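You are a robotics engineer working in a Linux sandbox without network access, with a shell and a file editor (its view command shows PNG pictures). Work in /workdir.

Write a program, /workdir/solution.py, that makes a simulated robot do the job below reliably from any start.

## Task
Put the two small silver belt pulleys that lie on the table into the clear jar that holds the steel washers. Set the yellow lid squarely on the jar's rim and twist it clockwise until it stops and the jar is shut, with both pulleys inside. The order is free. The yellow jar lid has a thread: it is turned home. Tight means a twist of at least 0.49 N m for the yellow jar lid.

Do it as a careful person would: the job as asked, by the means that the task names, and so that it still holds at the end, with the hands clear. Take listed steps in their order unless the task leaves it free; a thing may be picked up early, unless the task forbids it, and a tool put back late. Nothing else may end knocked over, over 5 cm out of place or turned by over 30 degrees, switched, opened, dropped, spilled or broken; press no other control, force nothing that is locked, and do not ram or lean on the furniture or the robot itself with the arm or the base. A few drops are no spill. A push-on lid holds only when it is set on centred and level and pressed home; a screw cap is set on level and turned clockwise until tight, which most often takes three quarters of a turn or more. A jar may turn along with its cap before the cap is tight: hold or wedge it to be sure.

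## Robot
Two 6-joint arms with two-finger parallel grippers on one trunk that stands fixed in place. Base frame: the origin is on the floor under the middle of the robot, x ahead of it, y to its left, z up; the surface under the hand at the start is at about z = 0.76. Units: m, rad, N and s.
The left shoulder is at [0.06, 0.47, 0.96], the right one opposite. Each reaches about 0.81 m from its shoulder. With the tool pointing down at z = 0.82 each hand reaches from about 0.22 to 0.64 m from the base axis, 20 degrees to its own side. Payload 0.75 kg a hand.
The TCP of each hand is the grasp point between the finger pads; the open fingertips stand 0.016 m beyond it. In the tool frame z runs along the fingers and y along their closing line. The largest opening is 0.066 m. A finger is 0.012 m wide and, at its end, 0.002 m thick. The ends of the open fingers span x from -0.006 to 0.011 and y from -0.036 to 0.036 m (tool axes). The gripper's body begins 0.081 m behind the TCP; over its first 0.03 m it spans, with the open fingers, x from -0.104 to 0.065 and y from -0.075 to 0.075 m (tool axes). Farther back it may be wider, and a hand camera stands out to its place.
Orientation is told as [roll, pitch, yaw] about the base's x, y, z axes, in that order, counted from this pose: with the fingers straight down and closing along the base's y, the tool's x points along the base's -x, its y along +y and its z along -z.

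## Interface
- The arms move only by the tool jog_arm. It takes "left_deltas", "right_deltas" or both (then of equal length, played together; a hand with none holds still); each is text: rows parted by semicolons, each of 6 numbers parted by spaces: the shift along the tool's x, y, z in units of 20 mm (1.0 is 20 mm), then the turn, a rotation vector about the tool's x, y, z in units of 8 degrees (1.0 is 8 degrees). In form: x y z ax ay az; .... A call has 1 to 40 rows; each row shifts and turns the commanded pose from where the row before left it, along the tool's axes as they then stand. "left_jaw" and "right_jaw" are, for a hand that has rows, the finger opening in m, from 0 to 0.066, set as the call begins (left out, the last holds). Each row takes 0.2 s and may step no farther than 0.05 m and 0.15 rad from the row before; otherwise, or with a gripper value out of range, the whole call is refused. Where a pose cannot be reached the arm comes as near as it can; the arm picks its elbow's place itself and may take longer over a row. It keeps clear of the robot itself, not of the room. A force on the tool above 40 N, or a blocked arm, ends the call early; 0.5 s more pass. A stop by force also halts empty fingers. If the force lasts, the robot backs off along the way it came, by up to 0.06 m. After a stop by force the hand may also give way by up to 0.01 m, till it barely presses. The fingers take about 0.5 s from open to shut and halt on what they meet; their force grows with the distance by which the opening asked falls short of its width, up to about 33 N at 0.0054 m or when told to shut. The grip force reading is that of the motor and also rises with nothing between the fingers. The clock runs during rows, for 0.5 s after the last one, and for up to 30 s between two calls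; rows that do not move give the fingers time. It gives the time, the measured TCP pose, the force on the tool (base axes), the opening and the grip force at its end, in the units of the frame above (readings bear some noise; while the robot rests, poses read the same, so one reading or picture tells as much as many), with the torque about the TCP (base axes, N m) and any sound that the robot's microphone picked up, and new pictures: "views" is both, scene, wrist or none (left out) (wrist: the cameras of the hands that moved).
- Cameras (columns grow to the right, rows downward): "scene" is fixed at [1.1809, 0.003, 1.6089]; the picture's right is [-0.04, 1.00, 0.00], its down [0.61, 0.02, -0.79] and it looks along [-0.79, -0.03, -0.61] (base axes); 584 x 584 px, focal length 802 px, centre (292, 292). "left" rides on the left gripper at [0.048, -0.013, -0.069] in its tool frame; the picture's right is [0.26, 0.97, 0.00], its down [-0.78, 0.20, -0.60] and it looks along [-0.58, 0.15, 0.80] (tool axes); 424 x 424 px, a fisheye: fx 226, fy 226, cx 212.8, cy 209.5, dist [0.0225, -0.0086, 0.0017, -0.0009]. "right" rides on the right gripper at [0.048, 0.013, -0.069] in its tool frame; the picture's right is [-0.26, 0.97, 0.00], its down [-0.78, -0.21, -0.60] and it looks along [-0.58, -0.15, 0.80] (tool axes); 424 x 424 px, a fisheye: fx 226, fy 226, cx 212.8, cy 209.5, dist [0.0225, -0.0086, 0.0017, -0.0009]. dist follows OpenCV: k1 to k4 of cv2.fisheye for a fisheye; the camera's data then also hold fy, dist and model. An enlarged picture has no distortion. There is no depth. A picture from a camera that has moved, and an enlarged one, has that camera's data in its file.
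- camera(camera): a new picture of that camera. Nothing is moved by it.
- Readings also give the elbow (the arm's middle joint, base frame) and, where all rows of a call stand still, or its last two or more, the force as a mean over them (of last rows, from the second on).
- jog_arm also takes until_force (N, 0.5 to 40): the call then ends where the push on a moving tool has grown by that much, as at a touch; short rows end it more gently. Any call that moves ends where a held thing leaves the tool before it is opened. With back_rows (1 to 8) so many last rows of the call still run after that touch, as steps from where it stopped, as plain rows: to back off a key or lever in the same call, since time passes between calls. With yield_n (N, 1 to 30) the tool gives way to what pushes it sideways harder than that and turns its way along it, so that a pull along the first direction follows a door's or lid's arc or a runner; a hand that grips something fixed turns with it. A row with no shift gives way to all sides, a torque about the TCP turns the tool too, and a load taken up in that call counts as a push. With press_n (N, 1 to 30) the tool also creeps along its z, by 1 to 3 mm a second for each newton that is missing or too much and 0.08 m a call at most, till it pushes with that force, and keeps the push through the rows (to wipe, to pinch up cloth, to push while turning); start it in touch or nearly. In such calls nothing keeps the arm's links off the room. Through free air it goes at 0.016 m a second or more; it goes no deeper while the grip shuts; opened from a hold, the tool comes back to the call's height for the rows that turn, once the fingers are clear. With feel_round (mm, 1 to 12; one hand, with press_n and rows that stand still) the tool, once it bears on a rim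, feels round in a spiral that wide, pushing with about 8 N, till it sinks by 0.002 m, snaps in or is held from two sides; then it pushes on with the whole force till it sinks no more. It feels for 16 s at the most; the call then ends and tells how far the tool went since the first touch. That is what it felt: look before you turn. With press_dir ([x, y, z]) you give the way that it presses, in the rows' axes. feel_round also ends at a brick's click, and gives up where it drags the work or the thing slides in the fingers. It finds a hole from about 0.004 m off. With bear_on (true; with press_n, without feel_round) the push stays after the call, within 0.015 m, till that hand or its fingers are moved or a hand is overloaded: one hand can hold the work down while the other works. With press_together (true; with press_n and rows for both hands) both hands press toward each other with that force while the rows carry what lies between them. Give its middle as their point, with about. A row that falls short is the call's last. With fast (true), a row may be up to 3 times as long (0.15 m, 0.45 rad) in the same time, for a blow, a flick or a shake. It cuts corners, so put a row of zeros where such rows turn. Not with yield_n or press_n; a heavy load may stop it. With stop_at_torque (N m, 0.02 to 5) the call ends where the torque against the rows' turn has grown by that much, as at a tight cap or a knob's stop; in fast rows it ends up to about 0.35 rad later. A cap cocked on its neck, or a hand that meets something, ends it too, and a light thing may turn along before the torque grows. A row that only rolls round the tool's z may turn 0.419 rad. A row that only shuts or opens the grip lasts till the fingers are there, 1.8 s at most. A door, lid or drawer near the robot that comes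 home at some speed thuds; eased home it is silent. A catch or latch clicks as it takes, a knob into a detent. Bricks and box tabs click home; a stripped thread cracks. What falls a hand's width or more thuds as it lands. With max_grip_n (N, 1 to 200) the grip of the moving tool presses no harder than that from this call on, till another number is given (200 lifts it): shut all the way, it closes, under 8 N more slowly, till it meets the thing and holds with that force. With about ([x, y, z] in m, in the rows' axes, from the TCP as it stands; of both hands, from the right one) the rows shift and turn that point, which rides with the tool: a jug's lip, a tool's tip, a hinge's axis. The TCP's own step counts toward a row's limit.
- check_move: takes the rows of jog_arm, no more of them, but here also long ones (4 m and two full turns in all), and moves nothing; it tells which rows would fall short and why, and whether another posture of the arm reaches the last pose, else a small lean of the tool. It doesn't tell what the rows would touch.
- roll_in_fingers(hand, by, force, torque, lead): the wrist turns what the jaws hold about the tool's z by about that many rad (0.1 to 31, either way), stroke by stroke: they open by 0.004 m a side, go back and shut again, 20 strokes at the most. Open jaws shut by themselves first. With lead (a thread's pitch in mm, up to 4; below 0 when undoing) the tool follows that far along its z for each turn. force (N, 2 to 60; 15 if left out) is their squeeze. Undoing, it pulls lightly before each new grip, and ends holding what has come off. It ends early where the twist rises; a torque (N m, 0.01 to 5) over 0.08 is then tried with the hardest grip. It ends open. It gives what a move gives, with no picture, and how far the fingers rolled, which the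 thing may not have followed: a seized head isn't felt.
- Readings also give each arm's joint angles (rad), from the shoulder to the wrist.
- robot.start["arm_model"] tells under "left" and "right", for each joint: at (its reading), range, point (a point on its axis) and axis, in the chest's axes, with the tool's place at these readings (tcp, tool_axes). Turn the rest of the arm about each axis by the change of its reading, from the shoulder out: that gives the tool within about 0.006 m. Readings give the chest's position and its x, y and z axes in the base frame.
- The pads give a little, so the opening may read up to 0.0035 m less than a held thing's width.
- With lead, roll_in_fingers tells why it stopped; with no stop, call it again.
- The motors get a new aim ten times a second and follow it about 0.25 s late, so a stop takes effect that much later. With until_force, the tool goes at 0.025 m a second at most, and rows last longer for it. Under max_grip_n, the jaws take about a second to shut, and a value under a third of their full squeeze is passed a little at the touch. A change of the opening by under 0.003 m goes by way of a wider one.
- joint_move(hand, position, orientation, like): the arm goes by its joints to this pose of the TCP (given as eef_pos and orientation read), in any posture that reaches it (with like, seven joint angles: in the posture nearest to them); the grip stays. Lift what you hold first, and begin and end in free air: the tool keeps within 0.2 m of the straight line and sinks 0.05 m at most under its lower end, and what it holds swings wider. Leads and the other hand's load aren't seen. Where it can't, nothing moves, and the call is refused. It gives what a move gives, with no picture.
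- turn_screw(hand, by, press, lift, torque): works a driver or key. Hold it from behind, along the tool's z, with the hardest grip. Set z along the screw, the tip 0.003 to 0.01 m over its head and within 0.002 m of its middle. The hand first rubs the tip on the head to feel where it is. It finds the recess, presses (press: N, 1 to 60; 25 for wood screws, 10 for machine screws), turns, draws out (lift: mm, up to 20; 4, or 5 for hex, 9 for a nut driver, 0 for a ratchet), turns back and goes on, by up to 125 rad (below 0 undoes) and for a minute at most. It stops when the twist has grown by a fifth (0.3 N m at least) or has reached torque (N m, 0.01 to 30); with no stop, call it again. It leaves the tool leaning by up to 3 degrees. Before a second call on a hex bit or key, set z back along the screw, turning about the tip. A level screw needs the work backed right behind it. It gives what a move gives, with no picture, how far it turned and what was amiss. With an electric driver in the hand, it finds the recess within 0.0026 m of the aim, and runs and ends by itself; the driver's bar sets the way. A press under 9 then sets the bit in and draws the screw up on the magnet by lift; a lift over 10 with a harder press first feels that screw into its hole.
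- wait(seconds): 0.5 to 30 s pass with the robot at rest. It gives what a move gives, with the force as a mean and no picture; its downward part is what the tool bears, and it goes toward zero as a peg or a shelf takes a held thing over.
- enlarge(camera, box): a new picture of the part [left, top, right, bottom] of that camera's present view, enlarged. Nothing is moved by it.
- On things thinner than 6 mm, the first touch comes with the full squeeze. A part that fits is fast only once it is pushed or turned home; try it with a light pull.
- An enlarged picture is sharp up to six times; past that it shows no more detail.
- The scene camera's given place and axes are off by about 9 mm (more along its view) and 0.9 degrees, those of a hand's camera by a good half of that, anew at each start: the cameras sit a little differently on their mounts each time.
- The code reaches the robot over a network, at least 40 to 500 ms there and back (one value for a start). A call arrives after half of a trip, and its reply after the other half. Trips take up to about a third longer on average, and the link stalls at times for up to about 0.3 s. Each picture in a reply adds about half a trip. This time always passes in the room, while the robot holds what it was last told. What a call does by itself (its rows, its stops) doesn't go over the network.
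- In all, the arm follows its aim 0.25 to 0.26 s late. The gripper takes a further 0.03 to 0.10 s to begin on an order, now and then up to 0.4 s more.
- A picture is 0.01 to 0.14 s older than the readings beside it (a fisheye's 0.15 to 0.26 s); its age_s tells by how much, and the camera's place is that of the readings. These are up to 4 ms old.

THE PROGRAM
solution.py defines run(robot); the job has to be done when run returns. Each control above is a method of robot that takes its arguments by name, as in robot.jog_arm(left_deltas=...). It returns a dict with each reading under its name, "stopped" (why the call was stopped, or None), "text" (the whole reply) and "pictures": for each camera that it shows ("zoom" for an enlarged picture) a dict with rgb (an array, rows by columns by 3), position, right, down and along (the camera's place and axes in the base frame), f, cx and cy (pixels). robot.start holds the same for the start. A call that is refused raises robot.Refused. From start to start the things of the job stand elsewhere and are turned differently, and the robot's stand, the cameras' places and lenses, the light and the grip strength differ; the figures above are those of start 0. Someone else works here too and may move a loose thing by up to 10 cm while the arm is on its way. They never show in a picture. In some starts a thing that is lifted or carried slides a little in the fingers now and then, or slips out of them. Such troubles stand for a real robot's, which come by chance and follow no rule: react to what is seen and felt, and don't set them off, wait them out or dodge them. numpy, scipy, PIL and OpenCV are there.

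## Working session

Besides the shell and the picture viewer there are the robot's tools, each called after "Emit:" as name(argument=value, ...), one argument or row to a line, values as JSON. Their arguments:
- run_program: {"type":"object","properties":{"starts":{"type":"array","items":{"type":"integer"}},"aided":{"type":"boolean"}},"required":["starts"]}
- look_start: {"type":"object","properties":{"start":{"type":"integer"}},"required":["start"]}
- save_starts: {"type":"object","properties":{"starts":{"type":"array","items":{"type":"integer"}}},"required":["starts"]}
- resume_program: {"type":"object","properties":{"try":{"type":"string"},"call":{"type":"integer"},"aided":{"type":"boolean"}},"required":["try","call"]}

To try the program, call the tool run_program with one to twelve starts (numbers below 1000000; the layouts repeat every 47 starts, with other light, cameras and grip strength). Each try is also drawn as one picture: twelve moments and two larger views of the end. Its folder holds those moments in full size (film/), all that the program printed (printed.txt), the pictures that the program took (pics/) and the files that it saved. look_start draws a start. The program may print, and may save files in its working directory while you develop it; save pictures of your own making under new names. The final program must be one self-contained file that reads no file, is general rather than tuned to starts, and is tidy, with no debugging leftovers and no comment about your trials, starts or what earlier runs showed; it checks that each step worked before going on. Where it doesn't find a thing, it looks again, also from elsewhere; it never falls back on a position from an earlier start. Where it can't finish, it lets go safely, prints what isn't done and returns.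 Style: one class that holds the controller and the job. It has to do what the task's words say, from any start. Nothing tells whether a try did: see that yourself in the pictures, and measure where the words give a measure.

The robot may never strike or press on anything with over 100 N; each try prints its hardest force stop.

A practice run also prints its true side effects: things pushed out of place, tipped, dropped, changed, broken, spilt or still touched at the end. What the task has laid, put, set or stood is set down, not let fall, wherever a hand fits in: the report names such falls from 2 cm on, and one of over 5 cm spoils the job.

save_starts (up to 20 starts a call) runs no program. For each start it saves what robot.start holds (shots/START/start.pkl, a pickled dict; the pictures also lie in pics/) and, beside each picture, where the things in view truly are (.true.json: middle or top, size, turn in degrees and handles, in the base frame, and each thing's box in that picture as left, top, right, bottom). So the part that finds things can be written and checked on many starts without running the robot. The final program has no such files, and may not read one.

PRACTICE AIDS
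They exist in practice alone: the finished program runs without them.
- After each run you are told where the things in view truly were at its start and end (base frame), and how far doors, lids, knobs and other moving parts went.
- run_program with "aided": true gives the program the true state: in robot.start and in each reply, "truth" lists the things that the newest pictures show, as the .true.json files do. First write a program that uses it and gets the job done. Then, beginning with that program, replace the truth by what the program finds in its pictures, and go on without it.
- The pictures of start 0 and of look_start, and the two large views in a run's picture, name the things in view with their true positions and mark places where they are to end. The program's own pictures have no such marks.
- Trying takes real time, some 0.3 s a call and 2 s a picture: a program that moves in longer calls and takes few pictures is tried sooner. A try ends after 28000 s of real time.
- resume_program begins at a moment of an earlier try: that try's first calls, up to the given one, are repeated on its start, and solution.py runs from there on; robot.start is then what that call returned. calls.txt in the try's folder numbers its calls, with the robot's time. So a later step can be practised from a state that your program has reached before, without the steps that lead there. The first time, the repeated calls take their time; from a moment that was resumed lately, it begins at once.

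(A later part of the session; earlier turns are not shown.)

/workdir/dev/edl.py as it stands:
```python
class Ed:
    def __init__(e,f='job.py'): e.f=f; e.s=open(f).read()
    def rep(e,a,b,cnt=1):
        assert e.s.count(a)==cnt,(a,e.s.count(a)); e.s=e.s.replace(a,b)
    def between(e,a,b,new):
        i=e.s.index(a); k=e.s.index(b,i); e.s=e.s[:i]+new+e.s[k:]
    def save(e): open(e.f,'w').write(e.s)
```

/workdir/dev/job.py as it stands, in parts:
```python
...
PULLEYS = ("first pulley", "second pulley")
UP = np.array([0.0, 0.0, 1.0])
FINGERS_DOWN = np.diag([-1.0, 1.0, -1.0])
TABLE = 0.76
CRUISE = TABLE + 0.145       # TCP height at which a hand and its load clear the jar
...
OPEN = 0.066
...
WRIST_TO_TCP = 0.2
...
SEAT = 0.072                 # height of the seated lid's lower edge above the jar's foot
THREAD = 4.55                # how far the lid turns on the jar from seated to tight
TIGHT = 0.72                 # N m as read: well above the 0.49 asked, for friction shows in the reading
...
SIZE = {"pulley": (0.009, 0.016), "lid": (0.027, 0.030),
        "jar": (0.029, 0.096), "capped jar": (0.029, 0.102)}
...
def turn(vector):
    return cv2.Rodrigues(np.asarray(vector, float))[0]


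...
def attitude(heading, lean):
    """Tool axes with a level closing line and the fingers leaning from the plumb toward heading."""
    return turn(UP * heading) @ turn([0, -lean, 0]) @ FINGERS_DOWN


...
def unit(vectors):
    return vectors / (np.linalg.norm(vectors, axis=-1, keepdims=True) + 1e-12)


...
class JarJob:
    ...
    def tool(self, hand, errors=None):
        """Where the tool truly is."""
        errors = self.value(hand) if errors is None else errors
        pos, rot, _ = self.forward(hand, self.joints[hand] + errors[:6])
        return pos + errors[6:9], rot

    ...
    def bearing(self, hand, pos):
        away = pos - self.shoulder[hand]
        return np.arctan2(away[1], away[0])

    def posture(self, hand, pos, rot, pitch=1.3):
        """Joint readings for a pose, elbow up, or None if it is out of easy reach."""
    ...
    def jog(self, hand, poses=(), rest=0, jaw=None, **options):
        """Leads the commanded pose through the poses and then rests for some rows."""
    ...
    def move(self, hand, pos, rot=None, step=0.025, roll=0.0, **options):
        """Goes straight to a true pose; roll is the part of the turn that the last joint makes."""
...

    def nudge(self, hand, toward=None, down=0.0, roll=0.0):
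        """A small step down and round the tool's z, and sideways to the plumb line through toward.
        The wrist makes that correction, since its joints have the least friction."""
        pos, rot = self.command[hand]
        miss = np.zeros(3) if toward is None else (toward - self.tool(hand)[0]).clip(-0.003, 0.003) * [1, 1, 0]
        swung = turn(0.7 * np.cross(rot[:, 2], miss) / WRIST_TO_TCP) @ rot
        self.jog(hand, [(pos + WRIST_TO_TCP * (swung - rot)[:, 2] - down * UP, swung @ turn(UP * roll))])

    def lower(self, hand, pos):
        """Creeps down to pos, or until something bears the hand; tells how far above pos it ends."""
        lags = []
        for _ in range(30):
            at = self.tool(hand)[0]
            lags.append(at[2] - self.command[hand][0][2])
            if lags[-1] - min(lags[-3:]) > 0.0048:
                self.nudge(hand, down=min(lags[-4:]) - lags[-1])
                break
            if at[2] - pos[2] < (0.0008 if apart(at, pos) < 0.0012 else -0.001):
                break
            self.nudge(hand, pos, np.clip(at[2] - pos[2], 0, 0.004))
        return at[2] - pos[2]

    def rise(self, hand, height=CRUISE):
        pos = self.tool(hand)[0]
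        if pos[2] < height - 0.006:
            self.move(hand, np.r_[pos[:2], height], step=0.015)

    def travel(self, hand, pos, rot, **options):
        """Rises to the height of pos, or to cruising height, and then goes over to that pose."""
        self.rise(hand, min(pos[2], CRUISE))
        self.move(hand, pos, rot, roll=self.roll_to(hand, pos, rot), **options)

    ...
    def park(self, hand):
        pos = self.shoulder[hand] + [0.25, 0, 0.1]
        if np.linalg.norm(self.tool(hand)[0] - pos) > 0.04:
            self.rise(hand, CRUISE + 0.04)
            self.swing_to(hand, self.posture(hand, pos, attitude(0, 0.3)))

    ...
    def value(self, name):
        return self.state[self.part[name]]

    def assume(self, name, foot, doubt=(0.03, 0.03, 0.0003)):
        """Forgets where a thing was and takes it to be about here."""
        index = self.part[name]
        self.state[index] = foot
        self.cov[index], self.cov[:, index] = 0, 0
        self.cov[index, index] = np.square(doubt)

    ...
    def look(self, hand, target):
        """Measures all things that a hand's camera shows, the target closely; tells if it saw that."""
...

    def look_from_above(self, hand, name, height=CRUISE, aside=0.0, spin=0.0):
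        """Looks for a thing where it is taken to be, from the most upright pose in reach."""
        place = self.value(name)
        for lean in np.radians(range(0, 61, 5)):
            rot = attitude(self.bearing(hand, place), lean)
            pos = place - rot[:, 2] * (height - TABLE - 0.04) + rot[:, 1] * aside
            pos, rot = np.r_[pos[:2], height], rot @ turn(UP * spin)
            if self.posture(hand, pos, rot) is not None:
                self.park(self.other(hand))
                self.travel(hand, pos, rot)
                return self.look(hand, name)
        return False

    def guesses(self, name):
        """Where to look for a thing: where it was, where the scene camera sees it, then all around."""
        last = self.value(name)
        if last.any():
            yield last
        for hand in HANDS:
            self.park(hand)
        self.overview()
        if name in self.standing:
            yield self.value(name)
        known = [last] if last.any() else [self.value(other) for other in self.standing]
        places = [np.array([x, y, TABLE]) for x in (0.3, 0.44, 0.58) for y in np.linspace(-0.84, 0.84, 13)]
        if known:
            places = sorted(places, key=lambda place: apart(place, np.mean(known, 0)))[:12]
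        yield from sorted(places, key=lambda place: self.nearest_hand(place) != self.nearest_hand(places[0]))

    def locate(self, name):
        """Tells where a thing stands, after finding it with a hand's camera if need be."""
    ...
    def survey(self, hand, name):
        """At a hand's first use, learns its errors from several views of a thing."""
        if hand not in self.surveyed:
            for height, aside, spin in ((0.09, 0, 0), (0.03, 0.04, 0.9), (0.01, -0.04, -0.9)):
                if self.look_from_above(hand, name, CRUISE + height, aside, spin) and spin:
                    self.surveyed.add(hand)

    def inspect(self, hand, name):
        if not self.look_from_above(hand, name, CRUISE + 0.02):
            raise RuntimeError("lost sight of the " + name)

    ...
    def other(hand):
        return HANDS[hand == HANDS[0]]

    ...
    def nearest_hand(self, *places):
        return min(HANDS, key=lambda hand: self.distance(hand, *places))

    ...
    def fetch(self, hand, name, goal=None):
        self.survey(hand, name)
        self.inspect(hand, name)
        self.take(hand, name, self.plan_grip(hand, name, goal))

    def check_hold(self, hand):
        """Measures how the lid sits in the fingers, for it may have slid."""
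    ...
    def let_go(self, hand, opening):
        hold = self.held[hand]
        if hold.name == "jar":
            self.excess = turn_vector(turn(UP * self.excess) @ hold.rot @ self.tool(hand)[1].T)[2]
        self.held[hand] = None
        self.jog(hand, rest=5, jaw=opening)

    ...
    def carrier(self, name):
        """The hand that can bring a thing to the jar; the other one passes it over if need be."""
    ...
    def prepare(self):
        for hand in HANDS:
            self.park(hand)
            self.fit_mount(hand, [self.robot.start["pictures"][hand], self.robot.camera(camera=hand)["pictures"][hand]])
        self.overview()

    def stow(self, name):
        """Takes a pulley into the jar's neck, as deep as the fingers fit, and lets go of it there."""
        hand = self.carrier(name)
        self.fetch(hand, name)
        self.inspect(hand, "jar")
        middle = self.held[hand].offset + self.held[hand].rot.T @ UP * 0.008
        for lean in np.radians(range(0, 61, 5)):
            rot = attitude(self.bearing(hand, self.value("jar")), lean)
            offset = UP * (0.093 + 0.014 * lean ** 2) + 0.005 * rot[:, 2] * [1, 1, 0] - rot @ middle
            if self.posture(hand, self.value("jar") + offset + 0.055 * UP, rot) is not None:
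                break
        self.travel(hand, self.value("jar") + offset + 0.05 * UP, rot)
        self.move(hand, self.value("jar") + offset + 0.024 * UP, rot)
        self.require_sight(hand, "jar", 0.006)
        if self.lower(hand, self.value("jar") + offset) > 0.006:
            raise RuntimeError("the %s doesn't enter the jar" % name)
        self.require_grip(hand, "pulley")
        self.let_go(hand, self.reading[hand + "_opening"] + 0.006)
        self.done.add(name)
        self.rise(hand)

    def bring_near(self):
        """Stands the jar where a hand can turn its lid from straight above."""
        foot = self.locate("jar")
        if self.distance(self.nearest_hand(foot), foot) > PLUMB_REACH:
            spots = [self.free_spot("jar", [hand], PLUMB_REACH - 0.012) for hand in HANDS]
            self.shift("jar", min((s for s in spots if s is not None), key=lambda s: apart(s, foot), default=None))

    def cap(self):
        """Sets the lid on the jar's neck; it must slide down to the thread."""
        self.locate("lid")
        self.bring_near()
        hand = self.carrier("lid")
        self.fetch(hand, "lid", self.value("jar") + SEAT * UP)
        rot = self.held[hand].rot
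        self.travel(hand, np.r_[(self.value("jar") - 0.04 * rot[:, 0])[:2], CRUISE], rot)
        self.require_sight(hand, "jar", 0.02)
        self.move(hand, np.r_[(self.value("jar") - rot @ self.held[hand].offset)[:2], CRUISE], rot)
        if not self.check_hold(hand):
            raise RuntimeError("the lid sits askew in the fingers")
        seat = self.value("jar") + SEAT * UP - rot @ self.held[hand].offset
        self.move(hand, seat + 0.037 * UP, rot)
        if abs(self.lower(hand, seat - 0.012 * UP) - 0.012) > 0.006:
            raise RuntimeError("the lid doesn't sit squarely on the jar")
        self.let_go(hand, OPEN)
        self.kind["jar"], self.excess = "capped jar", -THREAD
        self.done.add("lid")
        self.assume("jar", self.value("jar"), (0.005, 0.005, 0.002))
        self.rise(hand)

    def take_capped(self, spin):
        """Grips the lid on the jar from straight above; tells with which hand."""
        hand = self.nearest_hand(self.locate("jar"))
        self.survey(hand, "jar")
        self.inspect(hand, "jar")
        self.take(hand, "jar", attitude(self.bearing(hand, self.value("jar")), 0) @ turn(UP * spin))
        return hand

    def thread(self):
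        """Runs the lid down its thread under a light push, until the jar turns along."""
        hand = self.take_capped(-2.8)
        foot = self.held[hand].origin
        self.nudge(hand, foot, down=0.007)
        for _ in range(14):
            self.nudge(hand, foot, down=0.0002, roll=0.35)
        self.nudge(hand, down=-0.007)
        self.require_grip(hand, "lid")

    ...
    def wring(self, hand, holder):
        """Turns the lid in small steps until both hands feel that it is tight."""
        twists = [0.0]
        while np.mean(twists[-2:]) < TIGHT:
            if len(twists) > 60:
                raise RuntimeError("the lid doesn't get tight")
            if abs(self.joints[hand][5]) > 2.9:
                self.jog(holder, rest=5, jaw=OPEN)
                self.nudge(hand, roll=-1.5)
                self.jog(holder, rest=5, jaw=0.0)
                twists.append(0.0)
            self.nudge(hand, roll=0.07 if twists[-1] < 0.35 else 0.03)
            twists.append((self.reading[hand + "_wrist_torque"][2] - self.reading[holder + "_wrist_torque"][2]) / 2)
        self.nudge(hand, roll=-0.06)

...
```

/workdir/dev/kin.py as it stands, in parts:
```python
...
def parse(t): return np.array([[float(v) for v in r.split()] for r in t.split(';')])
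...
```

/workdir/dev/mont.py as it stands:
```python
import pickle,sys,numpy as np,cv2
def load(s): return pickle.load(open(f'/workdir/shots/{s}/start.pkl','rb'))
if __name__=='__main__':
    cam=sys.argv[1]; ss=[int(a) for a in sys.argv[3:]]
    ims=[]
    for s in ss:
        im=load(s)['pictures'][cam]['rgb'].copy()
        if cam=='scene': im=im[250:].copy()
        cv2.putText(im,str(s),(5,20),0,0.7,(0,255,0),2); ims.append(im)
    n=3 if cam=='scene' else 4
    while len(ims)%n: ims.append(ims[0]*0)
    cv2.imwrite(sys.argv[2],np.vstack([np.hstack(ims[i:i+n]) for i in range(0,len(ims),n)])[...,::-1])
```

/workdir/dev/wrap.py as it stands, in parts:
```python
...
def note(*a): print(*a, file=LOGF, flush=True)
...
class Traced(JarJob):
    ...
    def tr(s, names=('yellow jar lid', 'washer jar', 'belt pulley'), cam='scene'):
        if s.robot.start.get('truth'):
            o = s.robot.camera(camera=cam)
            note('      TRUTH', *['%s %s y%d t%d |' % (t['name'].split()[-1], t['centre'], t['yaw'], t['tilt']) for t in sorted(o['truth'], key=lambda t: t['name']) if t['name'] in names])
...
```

```bash
cd /workdir/dev && cp job.py job_v2.py && cat > ed3.py <<'EOF'
from edl import Ed
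e=Ed()
e.between('    def nudge(self','    def lower(self','''    def nudge(self, hand, toward=None, down=0.0, spin=(0, 0, 0)):
        """A small step down, round the tool's axes, and sideways to the plumb line through toward.
        The wrist makes that correction, since its joints have the least friction."""
        pos, rot = self.command[hand]
        miss = np.zeros(3) if toward is None else (toward - self.tool(hand)[0]).clip(-0.003, 0.003) * LEVEL
        swung = turn(0.7 * np.cross(rot[:, 2], miss) / WRIST_TO_TCP) @ rot
        self.jog(hand, [(pos + WRIST_TO_TCP * (swung - rot)[:, 2] - down * UP, swung @ turn(spin))])

''')
e.rep('UP = np.array([0.0, 0.0, 1.0])\n','UP = np.array([0.0, 0.0, 1.0])\nLEVEL = 1 - UP\n')
e.rep('0.005 * rot[:, 2] * [1, 1, 0]','0.005 * rot[:, 2] * LEVEL')
e.rep('down=0.0002, roll=0.35)','down=0.0002, spin=0.35 * UP)')
e.rep('self.nudge(hand, roll=-1.5)','self.nudge(hand, spin=-1.5 * UP)')
e.rep('self.nudge(hand, roll=0.07 if twists[-1] < 0.35 else 0.03)','self.nudge(hand, spin=(0.07 if twists[-1] < 0.35 else 0.03) * UP)')
e.rep('self.nudge(hand, roll=-0.06)','self.nudge(hand, spin=-0.06 * UP)')
e.rep('THREAD = 4.55 ','HOOK = 0.18                  # tilt at which the lid is hooked over the neck\nTHREAD = 4.55 ')
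e.between('    def look_from_above(self','    def guesses(self','''    def look_from_above(self, hand, name, height, aside=(0, 0, 0), axes=None):
        """Looks for a thing where it is taken to be, leaning out from these axes as little as will do."""
        place = self.value(name)
        upright = attitude(self.bearing(hand, place), 0)
        for lean in np.radians(range(0, 61, 5)):
            rot = turn(-lean * upright[:, 1]) @ (upright if axes is None else axes)
            pos = np.r_[(place + rot @ (aside - UP * (height - TABLE - 0.04)))[:2], height]
            if self.posture(hand, pos, rot) is not None:
                self.park(self.other(hand))
                self.travel(hand, pos, rot)
                return self.look(hand, name)
        return False

''')
e.between('            for height, aside, spin in ((0.09','    def inspect(self','''            for height, spin in ((0.09, 0), (0.03, -0.9), (0.01, 0.9)):
                aside = np.array([0.035 * abs(spin), -0.028 * spin, 0])
                axes = attitude(self.bearing(hand, self.value(name)) + spin, 0)
                if self.look_from_above(hand, name, CRUISE + height, aside, axes) and spin:
                    self.surveyed.add(hand)

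''')
e.between('    def cap(self','    def take_capped(self','''    def slip_on(self, hand):
        """Hooks one side of the tilted lid over the neck, draws it across and levels it, so that
        the narrow play between the two needn't be hit. Tells how high above its seat the lid ends."""
        _, offset, rot, _ = self.held[hand]
        rim = self.value("jar") + SIZE["jar"][1] * UP
        hinge = unit((rim - self.shoulder[hand]) * LEVEL)

        def place(aside, up, tilt=HOOK):
            return rim + aside * np.cross(hinge, UP) + up * UP - turn(tilt * hinge) @ rot @ offset

        for up in (0.034, 0.018):
            self.move(hand, place(0.003, up), turn(HOOK * hinge) @ rot)
        self.lower(hand, place(0.003, -0.002))
        for _ in range(3):
            self.nudge(hand, place(-0.002, 0), down=0.0015)
        for tilt in np.linspace(HOOK, 0, 5)[1:]:
            self.nudge(hand, place(0, 0, tilt), down=0.002, spin=-HOOK / 4 * hinge @ rot)
        return self.lower(hand, place(0, self.DEPTH, 0))

    def cap(self):
        """Sets the lid on the jar's neck; it must slide down to the thread."""
        self.locate("lid")
        self.bring_near()
        hand = self.carrier("lid")
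        self.fetch(hand, "lid", self.value("jar") + SEAT * UP)
        if not self.look_from_above(hand, "jar", CRUISE, (-0.045, 0, 0.03), self.held[hand].rot):
            raise RuntimeError("lost sight of the jar")
        if not self.check_hold(hand):
            raise RuntimeError("the lid sits askew in the fingers")
        if abs(self.slip_on(hand) - 0.012) > 0.006:
            raise RuntimeError("the lid doesn't sit squarely on the jar")
        self.let_go(hand, OPEN)
        self.kind["jar"], self.excess = "capped jar", -THREAD
        self.done.add("lid")
        self.assume("jar", self.value("jar"), (0.005, 0.005, 0.002))
        self.rise(hand)

    DEPTH = -0.036

''')
e.save()
EOF
python3 ed3.py && cat > x4.py <<'EOF'
Traced.run=lambda j:None
def extra(j):
    j.prepare(); j.locate('jar'); j.locate('lid'); j.bring_near(); hand=j.nearest_hand(j.value('jar'),j.value('lid'))
    j.fetch(hand,'lid',j.value('jar')+SEAT*UP); rot=j.held[hand].rot
    ex=unit((j.value('jar')-j.shoulder[hand])*LEVEL); ey=np.cross(ex,UP)
    j.DEPTH=-0.017
    def trial(dx,dy):
        ok1=j.look_from_above(hand,'jar',CRUISE,(-0.045,0,0.03),rot)
        ok=j.check_hold(hand); off=(dx*ex+dy*ey)/1000
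        j.state[j.part['jar']]+=off
        try: b=j.slip_on(hand)
        finally: j.state[j.part['jar']]-=off
        note('RESULT',dx,dy,ok1,ok,round(b*1000,1),np.round(j.held[hand].offset*1000,1)); j.tr(('yellow jar lid','washer jar'))
        j.rise(hand); j.assume('jar',j.value('jar')); j.tr(('yellow jar lid','washer jar'))
    for dx,dy in ((0,0),(2.5,0),(-2.5,0),(0,2.5),(0,-2.5),(2,-2),(-2,2)):
        try: trial(dx,dy)
        except RuntimeError as e: note('RESULT',dx,dy,e)
EOF
cat job.py wrap.py x4.py > ../solution.py; python3 -c "import ast;ast.parse(open('../solution.py').read())"; cat lay.py
```

```text
import numpy as np
from tab import truth
from mont import load
for s in range(47):
    T=truth(s); d=load(s)
    sh={h:np.array(d['arm_model'][h]['point'][1])+d['chest position'] for h in ('left','right')}
    o=[]
    for n,k in (('washer jar','J'),('yellow jar lid','L'),('belt pulley','P')):
        for t in T:
            if t['name']==n:
                c=np.array(t['centre']); o.append('%s(%.2f,%.2f|%.2f %.2f)'%(k,c[0],c[1],*[np.linalg.norm((c-sh[h])[:2]) for h in sh]))
    print(s,*o)
print(sh)
print([ (t['name'],t['size']) for t in truth(0)])
```

Emit:
run_program(
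  starts=[22,2,1],
  aided=true,
)

```text
start 22: the program ran to its end; ended at 194 s after 197 calls; force stops 0; side effects: jar/cap is still touched; picture: runs/021_start22/film.png
truly, at the start (base frame, m): belt pulley middle [0.622, -0.504, 0.768], turned 74.0 degrees; washer jar middle [0.42, -0.532, 0.808], turned 162.0 degrees; belt pulley middle [0.641, -0.366, 0.768], turned 20.0 degrees; steel washer middle [0.419, -0.531, 0.774], turned -138.0 degrees; steel washer middle [0.42, -0.532, 0.771], turned -158.0 degrees; steel washer middle [0.419, -0.531, 0.768], turned -178.0 degrees; steel washer middle [0.42, -0.532, 0.765], turned 162.0 degrees
truly, at the end (base frame, m): belt pulley middle [0.622, -0.504, 0.768], turned 74.0 degrees; washer jar middle [0.42, -0.529, 0.808], turned 161.0 degrees; belt pulley middle [0.641, -0.366, 0.768], turned 20.0 degrees; yellow jar lid middle [0.419, -0.529, 0.891], turned -132.0 degrees; steel washer middle [0.419, -0.529, 0.774], turned -139.0 degrees; steel washer middle [0.42, -0.529, 0.771], turned -159.0 degrees; steel washer middle [0.419, -0.529, 0.768], turned -179.0 degrees; steel washer middle [0.42, -0.529, 0.765], turned 161.0 degrees; yellow sticky flag middle [0.641, -0.807, 0.76], turned 93.0 degrees; yellow sticky flag middle [0.835, -0.649, 0.779], turned 133.0 degrees; small screwdriver middle [0.614, -0.889, 0.767], turned -98.0 degrees

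start 2: the program ran to its end; ended at 33 s after 21 calls; force stops 0; side effects: none; picture: runs/021_start2/film.png
truly, at the start (base frame, m): belt pulley middle [0.341, 0.1, 0.768], turned -154.0 degrees; washer jar middle [0.466, 0.022, 0.808], turned 50.0 degrees; belt pulley middle [0.399, 0.12, 0.768], turned 87.0 degrees; yellow jar lid middle [0.41, -0.07, 0.775], turned -90.0 degrees; steel washer middle [0.467, 0.023, 0.774], turned 110.0 degrees; steel washer middle [0.466, 0.022, 0.771], turned 90.0 degrees; steel washer middle [0.467, 0.023, 0.768], turned 70.0 degrees; steel washer middle [0.466, 0.022, 0.765], turned 50.0 degrees; eraser middle [0.55, -0.22, 0.766], turned -110.0 degrees; yellow sticky flag middle [0.624, -0.018, 0.76], turned 138.0 degrees; small screwdriver middle [0.663, -0.094, 0.767], turned -53.0 degrees
truly, at the end (base frame, m): belt pulley middle [0.341, 0.1, 0.768], turned -154.0 degrees; washer jar middle [0.466, 0.022, 0.808], turned 50.0 degrees; belt pulley middle [0.399, 0.12, 0.768], turned 87.0 degrees; steel washer middle [0.467, 0.023, 0.774], turned 110.0 degrees; steel washer middle [0.466, 0.022, 0.771], turned 90.0 degrees; steel washer middle [0.467, 0.023, 0.768], turned 70.0 degrees; yellow jar lid middle [0.41, -0.07, 0.775], turned -90.0 degrees; steel washer middle [0.466, 0.022, 0.765], turned 50.0 degrees; yellow sticky flag middle [0.624, -0.018, 0.76], turned 138.0 degrees; eraser middle [0.55, -0.22, 0.766], turned -110.0 degrees; small screwdriver middle [0.663, -0.094, 0.767], turned -53.0 degrees; yellow sticky flag middle [0.585, 0.248, 0.777], turned 85.0 degrees; yellow sticky flag middle [0.649, 0.231, 0.779], turned 178.0 degrees; black board middle [0.684, 0.224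, 0.768], turned -92.0 degrees; sponge middle [0.57, -0.52, 0.776]; flux remover bottle middle [0.58, -0.68, 0.872], turned 110.0 degrees
truly, parts that move: cardboard box lid turns from 0 (shut) to 150 (open) degrees: -0 at the start, -0 to -0 on the way, -0 at the end
^^^^^^^^^^^^^^^^^^^^^^^^^^^^^^^^^^^^^^^^^^^^^^^^^^^^^^^^^^^^^^^^^^^^^^^^^^^^^^^^^^^^^^^^^^
  File "solution.py", line 1025, in f
    try: r = getattr(JarJob, n)(s, *a, **k)
             ~~~~~~~~~~~~~~~~~~^^^^^^^^^^^^
  File "solution.py", line 771, in shift
    raise RuntimeError("there is no free place for the %s within reach" % name)
RuntimeError: there is no free place for the jar within reach

start 1: the program ran to its end; ended at 159 s after 188 calls; force stops 0; side effects: jar was pushed out of place; jar/cap is still touched; picture: runs/021_start1/film.png
truly, at the start (base frame, m): belt pulley middle [0.433, 0.206, 0.768], turned -73.0 degrees; washer jar middle [0.402, -0.077, 0.808], turned 82.0 degrees; belt pulley middle [0.255, 0.121, 0.768], turned -64.0 degrees; yellow jar lid middle [0.41, -0.17, 0.775], turned -90.0 degrees; steel washer middle [0.402, -0.076, 0.774], turned 142.0 degrees; steel washer middle [0.402, -0.076, 0.768], turned 102.0 degrees; yellow sticky flag middle [0.585, 0.148, 0.777], turned 85.0 degrees; eraser middle [0.55, -0.32, 0.766], turned -110.0 degrees; yellow sticky flag middle [0.624, -0.118, 0.76], turned 138.0 degrees; yellow sticky flag middle [0.649, 0.131, 0.779], turned 178.0 degrees; black board middle [0.684, 0.124, 0.768], turned -92.0 degrees; small screwdriver middle [0.663, -0.194, 0.767], turned -53.0 degrees
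truly, at the end (base frame, m): belt pulley middle [0.433, 0.206, 0.768], turned -73.0 degrees; washer jar middle [0.397, -0.083, 0.847], turned 82.0 degrees; belt pulley middle [0.255, 0.121, 0.768], turned -64.0 degrees; yellow jar lid middle [0.399, -0.082, 0.886], turned -89.0 degrees; steel washer middle [0.397, -0.083, 0.813], turned 142.0 degrees; steel washer middle [0.397, -0.084, 0.81], turned 122.0 degrees; steel washer middle [0.396, -0.083, 0.807], turned 102.0 degrees; steel washer middle [0.396, -0.084, 0.804], turned 82.0 degrees; yellow sticky flag middle [0.624, -0.118, 0.76], turned 138.0 degrees; eraser middle [0.55, -0.32, 0.766], turned -110.0 degrees; yellow sticky flag middle [0.585, 0.148, 0.777], turned 85.0 degrees; small screwdriver middle [0.663, -0.194, 0.767], turned -53.0 degrees; yellow sticky flag middle [0.649, 0.131, 0.779], turned 178.0 degrees; sticky note pad middle [0.71, -0.239, 0.769], turned -70.0 degrees; driver bit middle [0.729, -0.198, 0.763], turned -88.0 degrees; black board middle [0.684, 0.124, 0.768], turned -92.0 degrees
```

```bash
cd /workdir/runs; for s in 22 1; do grep -E "RESULT|TRUTH" 021_start$s/trace.txt | cut -c1-150; echo; done; awk '/check_hold right/{c++} c>=1 && c<=2' 021_start1/trace.txt | grep -v "pulley" | cut -c1-170
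```

```text
      TRUTH pulley [0.622, -0.504, 0.768] y74 t0 | pulley [0.641, -0.366, 0.768] y20 t0 | jar [0.42, -0.532, 0.808] y162 t0 | lid [0.453, -0.693, 0.77
RESULT 0 0 True True 0.3 [ 1.2 -0.1 24.5]
      TRUTH jar [0.42, -0.532, 0.808] y161 t0 | lid [0.421, -0.531, 0.854] y-135 t3 |
      TRUTH jar [0.42, -0.532, 0.808] y161 t0 | lid [0.421, -0.533, 0.895] y-135 t3 |
RESULT 2.5 0 True True 0.6 [ 1.3 -0.2 24.4]
      TRUTH jar [0.422, -0.531, 0.808] y162 t1 | lid [0.423, -0.531, 0.855] y-135 t3 |
      TRUTH jar [0.421, -0.532, 0.808] y162 t0 | lid [0.425, -0.532, 0.894] y-135 t3 |
RESULT -2.5 0 True True -0.3 [ 1.3 -0.2 24.5]
      TRUTH jar [0.42, -0.53, 0.809] y162 t2 | lid [0.419, -0.529, 0.854] y-134 t2 |
      TRUTH jar [0.421, -0.531, 0.808] y162 t0 | lid [0.421, -0.529, 0.894] y-134 t2 |
RESULT 0 2.5 True True 0.4 [ 1.3 -0.2 24.5]
      TRUTH jar [0.421, -0.531, 0.808] y162 t1 | lid [0.421, -0.533, 0.855] y-134 t2 |
      TRUTH jar [0.421, -0.531, 0.808] y162 t0 | lid [0.422, -0.533, 0.891] y-132 t4 |
RESULT 0 -2.5 True True -0.5 [ 1.2 -0.  26.8]
      TRUTH jar [0.421, -0.529, 0.809] y162 t2 | lid [0.422, -0.527, 0.854] y-132 t4 |
      TRUTH jar [0.42, -0.53, 0.808] y160 t0 | lid [0.423, -0.528, 0.894] y-132 t4 |
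RESULT 2 -2 True True 0.1 [ 1.2 -0.  26.8]
      TRUTH jar [0.421, -0.528, 0.809] y161 t2 | lid [0.423, -0.528, 0.855] y-133 t4 |
      TRUTH jar [0.421, -0.53, 0.808] y161 t0 | lid [0.422, -0.529, 0.893] y-133 t4 |
RESULT -2 2 True True -0.6 [ 1.3 -0.  26.7]
      TRUTH jar [0.419, -0.529, 0.808] y161 t0 | lid [0.419, -0.53, 0.854] y-132 t3 |
      TRUTH jar [0.42, -0.529, 0.808] y161 t0 | lid [0.419, -0.529, 0.891] y-132 t3 |

      TRUTH pulley [0.433, 0.206, 0.768] y-73 t0 | pulley [0.255, 0.121, 0.768] y-64 t0 | jar [0.402, -0.077, 0.808] y82 t0 | lid [0.41, -0.17, 0.775]
RESULT 0 0 True True -1.3 [ 1.8 -0.3 25.8]
      TRUTH jar [0.401, -0.076, 0.809] y82 t3 | lid [0.403, -0.077, 0.848] y-90 t3 |
      TRUTH jar [0.4, -0.078, 0.847] y82 t4 | lid [0.403, -0.078, 0.886] y-90 t4 |
RESULT 2.5 0 False False 0.1 [ 1.8 -0.3 25.8]
      TRUTH jar [0.402, -0.076, 0.81] y82 t3 | lid [0.404, -0.076, 0.85] y-89 t3 |
      TRUTH jar [0.4, -0.076, 0.845] y82 t4 | lid [0.403, -0.076, 0.885] y-90 t4 |
RESULT -2.5 0 False False -0.5 [ 1.8 -0.3 25.8]
      TRUTH jar [0.397, -0.079, 0.81] y82 t4 | lid [0.399, -0.079, 0.849] y-90 t4 |
      TRUTH jar [0.397, -0.08, 0.847] y82 t4 | lid [0.4, -0.08, 0.887] y-90 t4 |
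RESULT 0 2.5 False False -1.2 [ 1.8 -0.3 25.8]
      TRUTH jar [0.4, -0.08, 0.809] y82 t4 | lid [0.403, -0.08, 0.849] y-90 t4 |
      TRUTH jar [0.399, -0.082, 0.846] y82 t5 | lid [0.402, -0.081, 0.886] y-89 t5 |
RESULT 0 -2.5 False False 0.0 [ 1.8 -0.3 25.8]
      TRUTH jar [0.398, -0.076, 0.81] y82 t3 | lid [0.4, -0.076, 0.85] y-89 t3 |
      TRUTH jar [0.395, -0.077, 0.845] y82 t3 | lid [0.398, -0.076, 0.885] y-90 t3 |
RESULT 2 -2 False False -0.6 [ 1.8 -0.3 25.8]
      TRUTH jar [0.398, -0.074, 0.81] y82 t4 | lid [0.4, -0.074, 0.849] y-90 t4 |
      TRUTH jar [0.398, -0.075, 0.846] y82 t4 | lid [0.401, -0.075, 0.886] y-89 t4 |
RESULT -2 2 False False 15.3 [ 1.8 -0.3 25.8]
      TRUTH jar [0.399, -0.081, 0.826] y82 t3 | lid [0.4, -0.081, 0.865] y-90 t3 |
      TRUTH jar [0.397, -0.083, 0.847] y82 t3 | lid [0.399, -0.082, 0.886] y-89 t3 |

 42  42.8 > check_hold right
 43  42.8    see r lid fish  True [ 0.4179 -0.0481  0.8755] rel [ 0.3  0.1 -0.1]
      = check_hold True
 44  44.6    mv r err [-0.9 -1.  -1.3] [ 0.4057 -0.0864  0.9143] z[-6.1 11.5] F[18.2, 17.5, 0.5] T[-0.34, 0.2, 0.08] o0.0510
 45  45.6    mv r err [-0.9 -1.6 -3.2] [ 0.4058 -0.087   0.8965] z[-6.4 11.6] F[-4.0, -3.4, 2.2] T[0.15, -0.1, -0.08] o0.0510
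 45  45.6 > lower right [ 0.4066 -0.0854  0.8796]
 46  46.5    nd r [ 0.1 -0.2 14.1] lag -2.7 [ 0.4067 -0.0856  0.8937] z[-6.3 11.9] F[3.2, 2.1, 6.6] T[-0.33, 0.19, 0.11] o0.0510 0.01
 47  47.3    nd r [ 0.2 -0.4 10. ] lag -2.8 [ 0.4068 -0.0858  0.8896] z[-6.2 12. ] F[2.4, 3.5, 6.2] T[-0.3, 0.21, 0.07] o0.0510 0.04
 48  48.1    nd r [ 0.2 -0.4  6.6] lag -2.3 [ 0.4069 -0.0858  0.8862] z[-6.1 12.1] F[3.3, 3.8, 5.9] T[-0.33, 0.14, 0.08] o0.0510 0.01
 49  48.9    nd r [0.7 0.3 4.1] lag -0.9 [ 0.4073 -0.0851  0.8837] z[-6.1 12.2] F[4.4, 3.7, 6.5] T[-0.26, 0.18, 0.08] o0.0510 0.01
 50  49.8    nd r [0.3 0.9 1.8] lag 0.8 [ 0.407  -0.0845  0.8814] z[-6.1 12.5] F[3.1, 3.2, 8.5] T[-0.21, 0.23, 0.11] o0.0510 0.01
 51  50.6    nd r [-0.6  0.1 -3.2] lag -2.3 [ 0.406  -0.0853  0.8764] z[-6.4 12.2] F[3.9, 3.1, 5.4] T[-0.16, 0.31, 0.02] o0.0510 0.03
      = lower -0.0031804315314885034
 52  51.5    nd r [ 1.7 -2.8 -8.4] lag -4.8 [ 0.4046 -0.085   0.8732] z[-6.9 12.2] F[-8.4, -8.4, 2.1] T[0.05, -0.27, -0.04] o0.0510 0.05
 53  52.4    nd r [ 0.  -0.7 -8.7] lag -4.1 [ 0.4029 -0.0829  0.8729] z[-7.4 12.8] F[4.5, 3.7, 5.8] T[-0.35, 0.12, 0.07] o0.0510 0.01
 54  53.2    nd r [-0.  -0.8 -9.1] lag -3.1 [ 0.4028 -0.083   0.8725] z[-7.4 12.7] F[-2.2, -1.2, 4.4] T[-0.34, 0.16, 0.1] o0.0510 0.04
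 55  54.0    nd r [  0.9   1.7 -12.1] lag -4.1 [ 0.4044 -0.081   0.8697] z[-5.5 11.8] F[4.8, 2.8, 6.0] T[-0.12, 0.35, 0.11] o0.0510 0.07
 56  54.8    nd r [  0.6  -0.1 -14.3] lag -4.5 [ 0.4033 -0.082   0.8677] z[-4.   9.7] F[0.6, -1.0, 4.1] T[-0.1, 0.24, 0.01] o0.0510 0.01
 57  55.6    nd r [  0.7  -0.1 -16.4] lag -5.0 [ 0.4025 -0.0813  0.8657] z[-2.6  8.2] F[3.5, 2.1, 4.7] T[-0.14, 0.34, 0.08] o0.0510 0.01
 58  56.5    nd r [  2.2   0.4 -18.3] lag -5.4 [ 0.4031 -0.08    0.8637] z[-0.4  7.1] F[12.9, 11.6, 9.4] T[-0.35, 0.21, 0.02] o0.0510 0.02
 58  56.5 > lower right [ 0.4009 -0.0804  0.8651]
      = lower -0.0013338216780660606
RESULT 0 0 True True -1.3 [ 1.8 -0.3 25.8]
      TRUTH jar [0.401, -0.076, 0.809] y82 t3 | lid [0.403, -0.077, 0.848] y-90 t3 |
 60  58.1    mv r err [-0.6 -1.1 -3.7] [ 0.4024 -0.0812  0.9013] z[-0.7  6.6] F[-1.6, -0.8, -11.2] T[0.32, -0.16, -0.07] o0.0510
      TRUTH jar [0.4, -0.078, 0.847] y82 t4 | lid [0.403, -0.078, 0.886] y-90 t4 |
 62  59.5    mv r err [ 0.8 -1.3 -5.2] [ 0.4198 -0.0476  0.8998] z[1.2 4.8] F[-16.9, -20.6, -4.5] T[0.33, -0.15, 0.01] o0.0510
 63  59.5 > check_hold right
 64  59.5    see r lid fish  False [ 0.4197 -0.0472  0.874 ] rel [0. 0. 0.]
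      = check_hold False
 65  61.1    mv r err [ 0.5 -2.  -6.1] [ 0.4088 -0.0855  0.9096] z[-6.2 11.2] F[18.0, 17.8, -1.2] T[-0.35, 0.2, 0.1] o0.0510
 66  62.2    mv r err [ 0.  -1.3 -4.1] [ 0.4083 -0.0848  0.8955] z[-6.3 11.2] F[3.5, 2.7, 5.1] T[-0.32, 0.16, 0.09] o0.0510
 66  62.2 > lower right [ 0.4083 -0.0835  0.8796]
 67  63.0    nd r [ 0.4 -0.7 11.5] lag -5.3 [ 0.4087 -0.0843  0.8912] z[-6.3 11.4] F[3.2, 4.3, 5.1] T[-0.34, 0.13, 0.07] o0.0510 0.01
 68  63.8    nd r [-0.8 -0.7  7.5] lag -5.6 [ 0.4075 -0.0842  0.8871] z[-6.3 11.5] F[4.2, 3.8, 5.0] T[-0.34, 0.18, 0.11] o0.0510 0.04
 69  64.6    nd r [-0.2  0.1  3.5] lag -5.6 [ 0.408  -0.0834  0.8831] z[-6.2 11.5] F[3.4, 1.8, 5.0] T[-0.36, 0.21, 0.1] o0.0510 0.05
 70  65.5    nd r [-0.5  0.2 -0.9] lag -6.5 [ 0.4078 -0.0833  0.8787] z[-6.3 11.6] F[4.3, 3.5, 4.3] T[-0.28, 0.18, 0.06] o0.0510 0.04
      = lower -0.0009436559882056716
 71  66.3    nd r [ 1.5 -1.6 -4.2] lag -7.0 [ 0.406  -0.0818  0.8774] z[-6.6 12.1] F[4.8, 3.2, 3.4] T[-0.35, 0.19, 0.12] o0.0510 0.01
 72  67.2    nd r [-0.4  0.2 -5.1] lag -6.7 [ 0.4042 -0.08    0.8765] z[-7.1 12.6] F[-4.2, -3.1, 2.4] T[-0.02, -0.24, -0.02] o0.0510 -0.01
 73  68.0    nd r [-1.3 -0.5 -7.9] lag -8.0 [ 0.4032 -0.0808  0.8737] z[-7.4 12.3] F[-6.4, -6.3, 1.9] T[-0.11, -0.09, 0.03] o0.0510 0.01
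 74  68.9    nd r [ -0.3   1.4 -10.8] lag -8.8 [ 0.4049 -0.0794  0.871 ] z[-5.5 11.2] F[6.6, 5.3, 2.5] T[-0.12, 0.33, 0.08] o0.0510 -0.01
 75  69.7    nd r [  0.6   0.7 -13.2] lag -9.3 [ 0.4049 -0.0794  0.8688] z[-3.4  9.1] F[5.6, 5.5, 3.1] T[-0.17, 0.33, 0.07] o0.0510 0.01
 76  70.5    nd r [  1.1  -0.3 -15.4] lag -9.8 [ 0.4045 -0.0796  0.8666] z[-1.8  7.7] F[5.6, 4.2, 2.9] T[-0.14, 0.33, 0.06] o0.0510 0.07
 77  71.4    nd r [  1.   -0.3 -16.9] lag -9.8 [ 0.4035 -0.0788  0.8651] z[-0.3  6.1] F[4.1, 5.6, 2.0] T[-0.15, 0.32, 0.05] o0.0510 0.04
 77  71.4 > lower right [ 0.4026 -0.0785  0.8651]
      = lower 7.47426779805771e-05
RESULT 2.5 0 False False 0.1 [ 1.8 -0.3 25.8]
      TRUTH jar [0.402, -0.076, 0.81] y82 t3 | lid [0.404, -0.076, 0.85] y-89 t3 |
 79  73.0    mv r err [-0.7 -0.2 -5. ] [ 0.4028 -0.0791  0.9   ] z[-0.5  5.6] F[-1.1, -2.6, -11.3] T[0.34, -0.17, 0.01] o0.0510
      TRUTH jar [0.4, -0.076, 0.845] y82 t4 | lid [0.403, -0.076, 0.885] y-90 t4 |
 81  74.4    mv r err [-1.8 -0.5 -5.5] [ 0.4171 -0.0469  0.8995] z[1.5 4.6] F[-16.8, -20.5, -5.2] T[0.34, -0.13, -0.01] o0.0510
```

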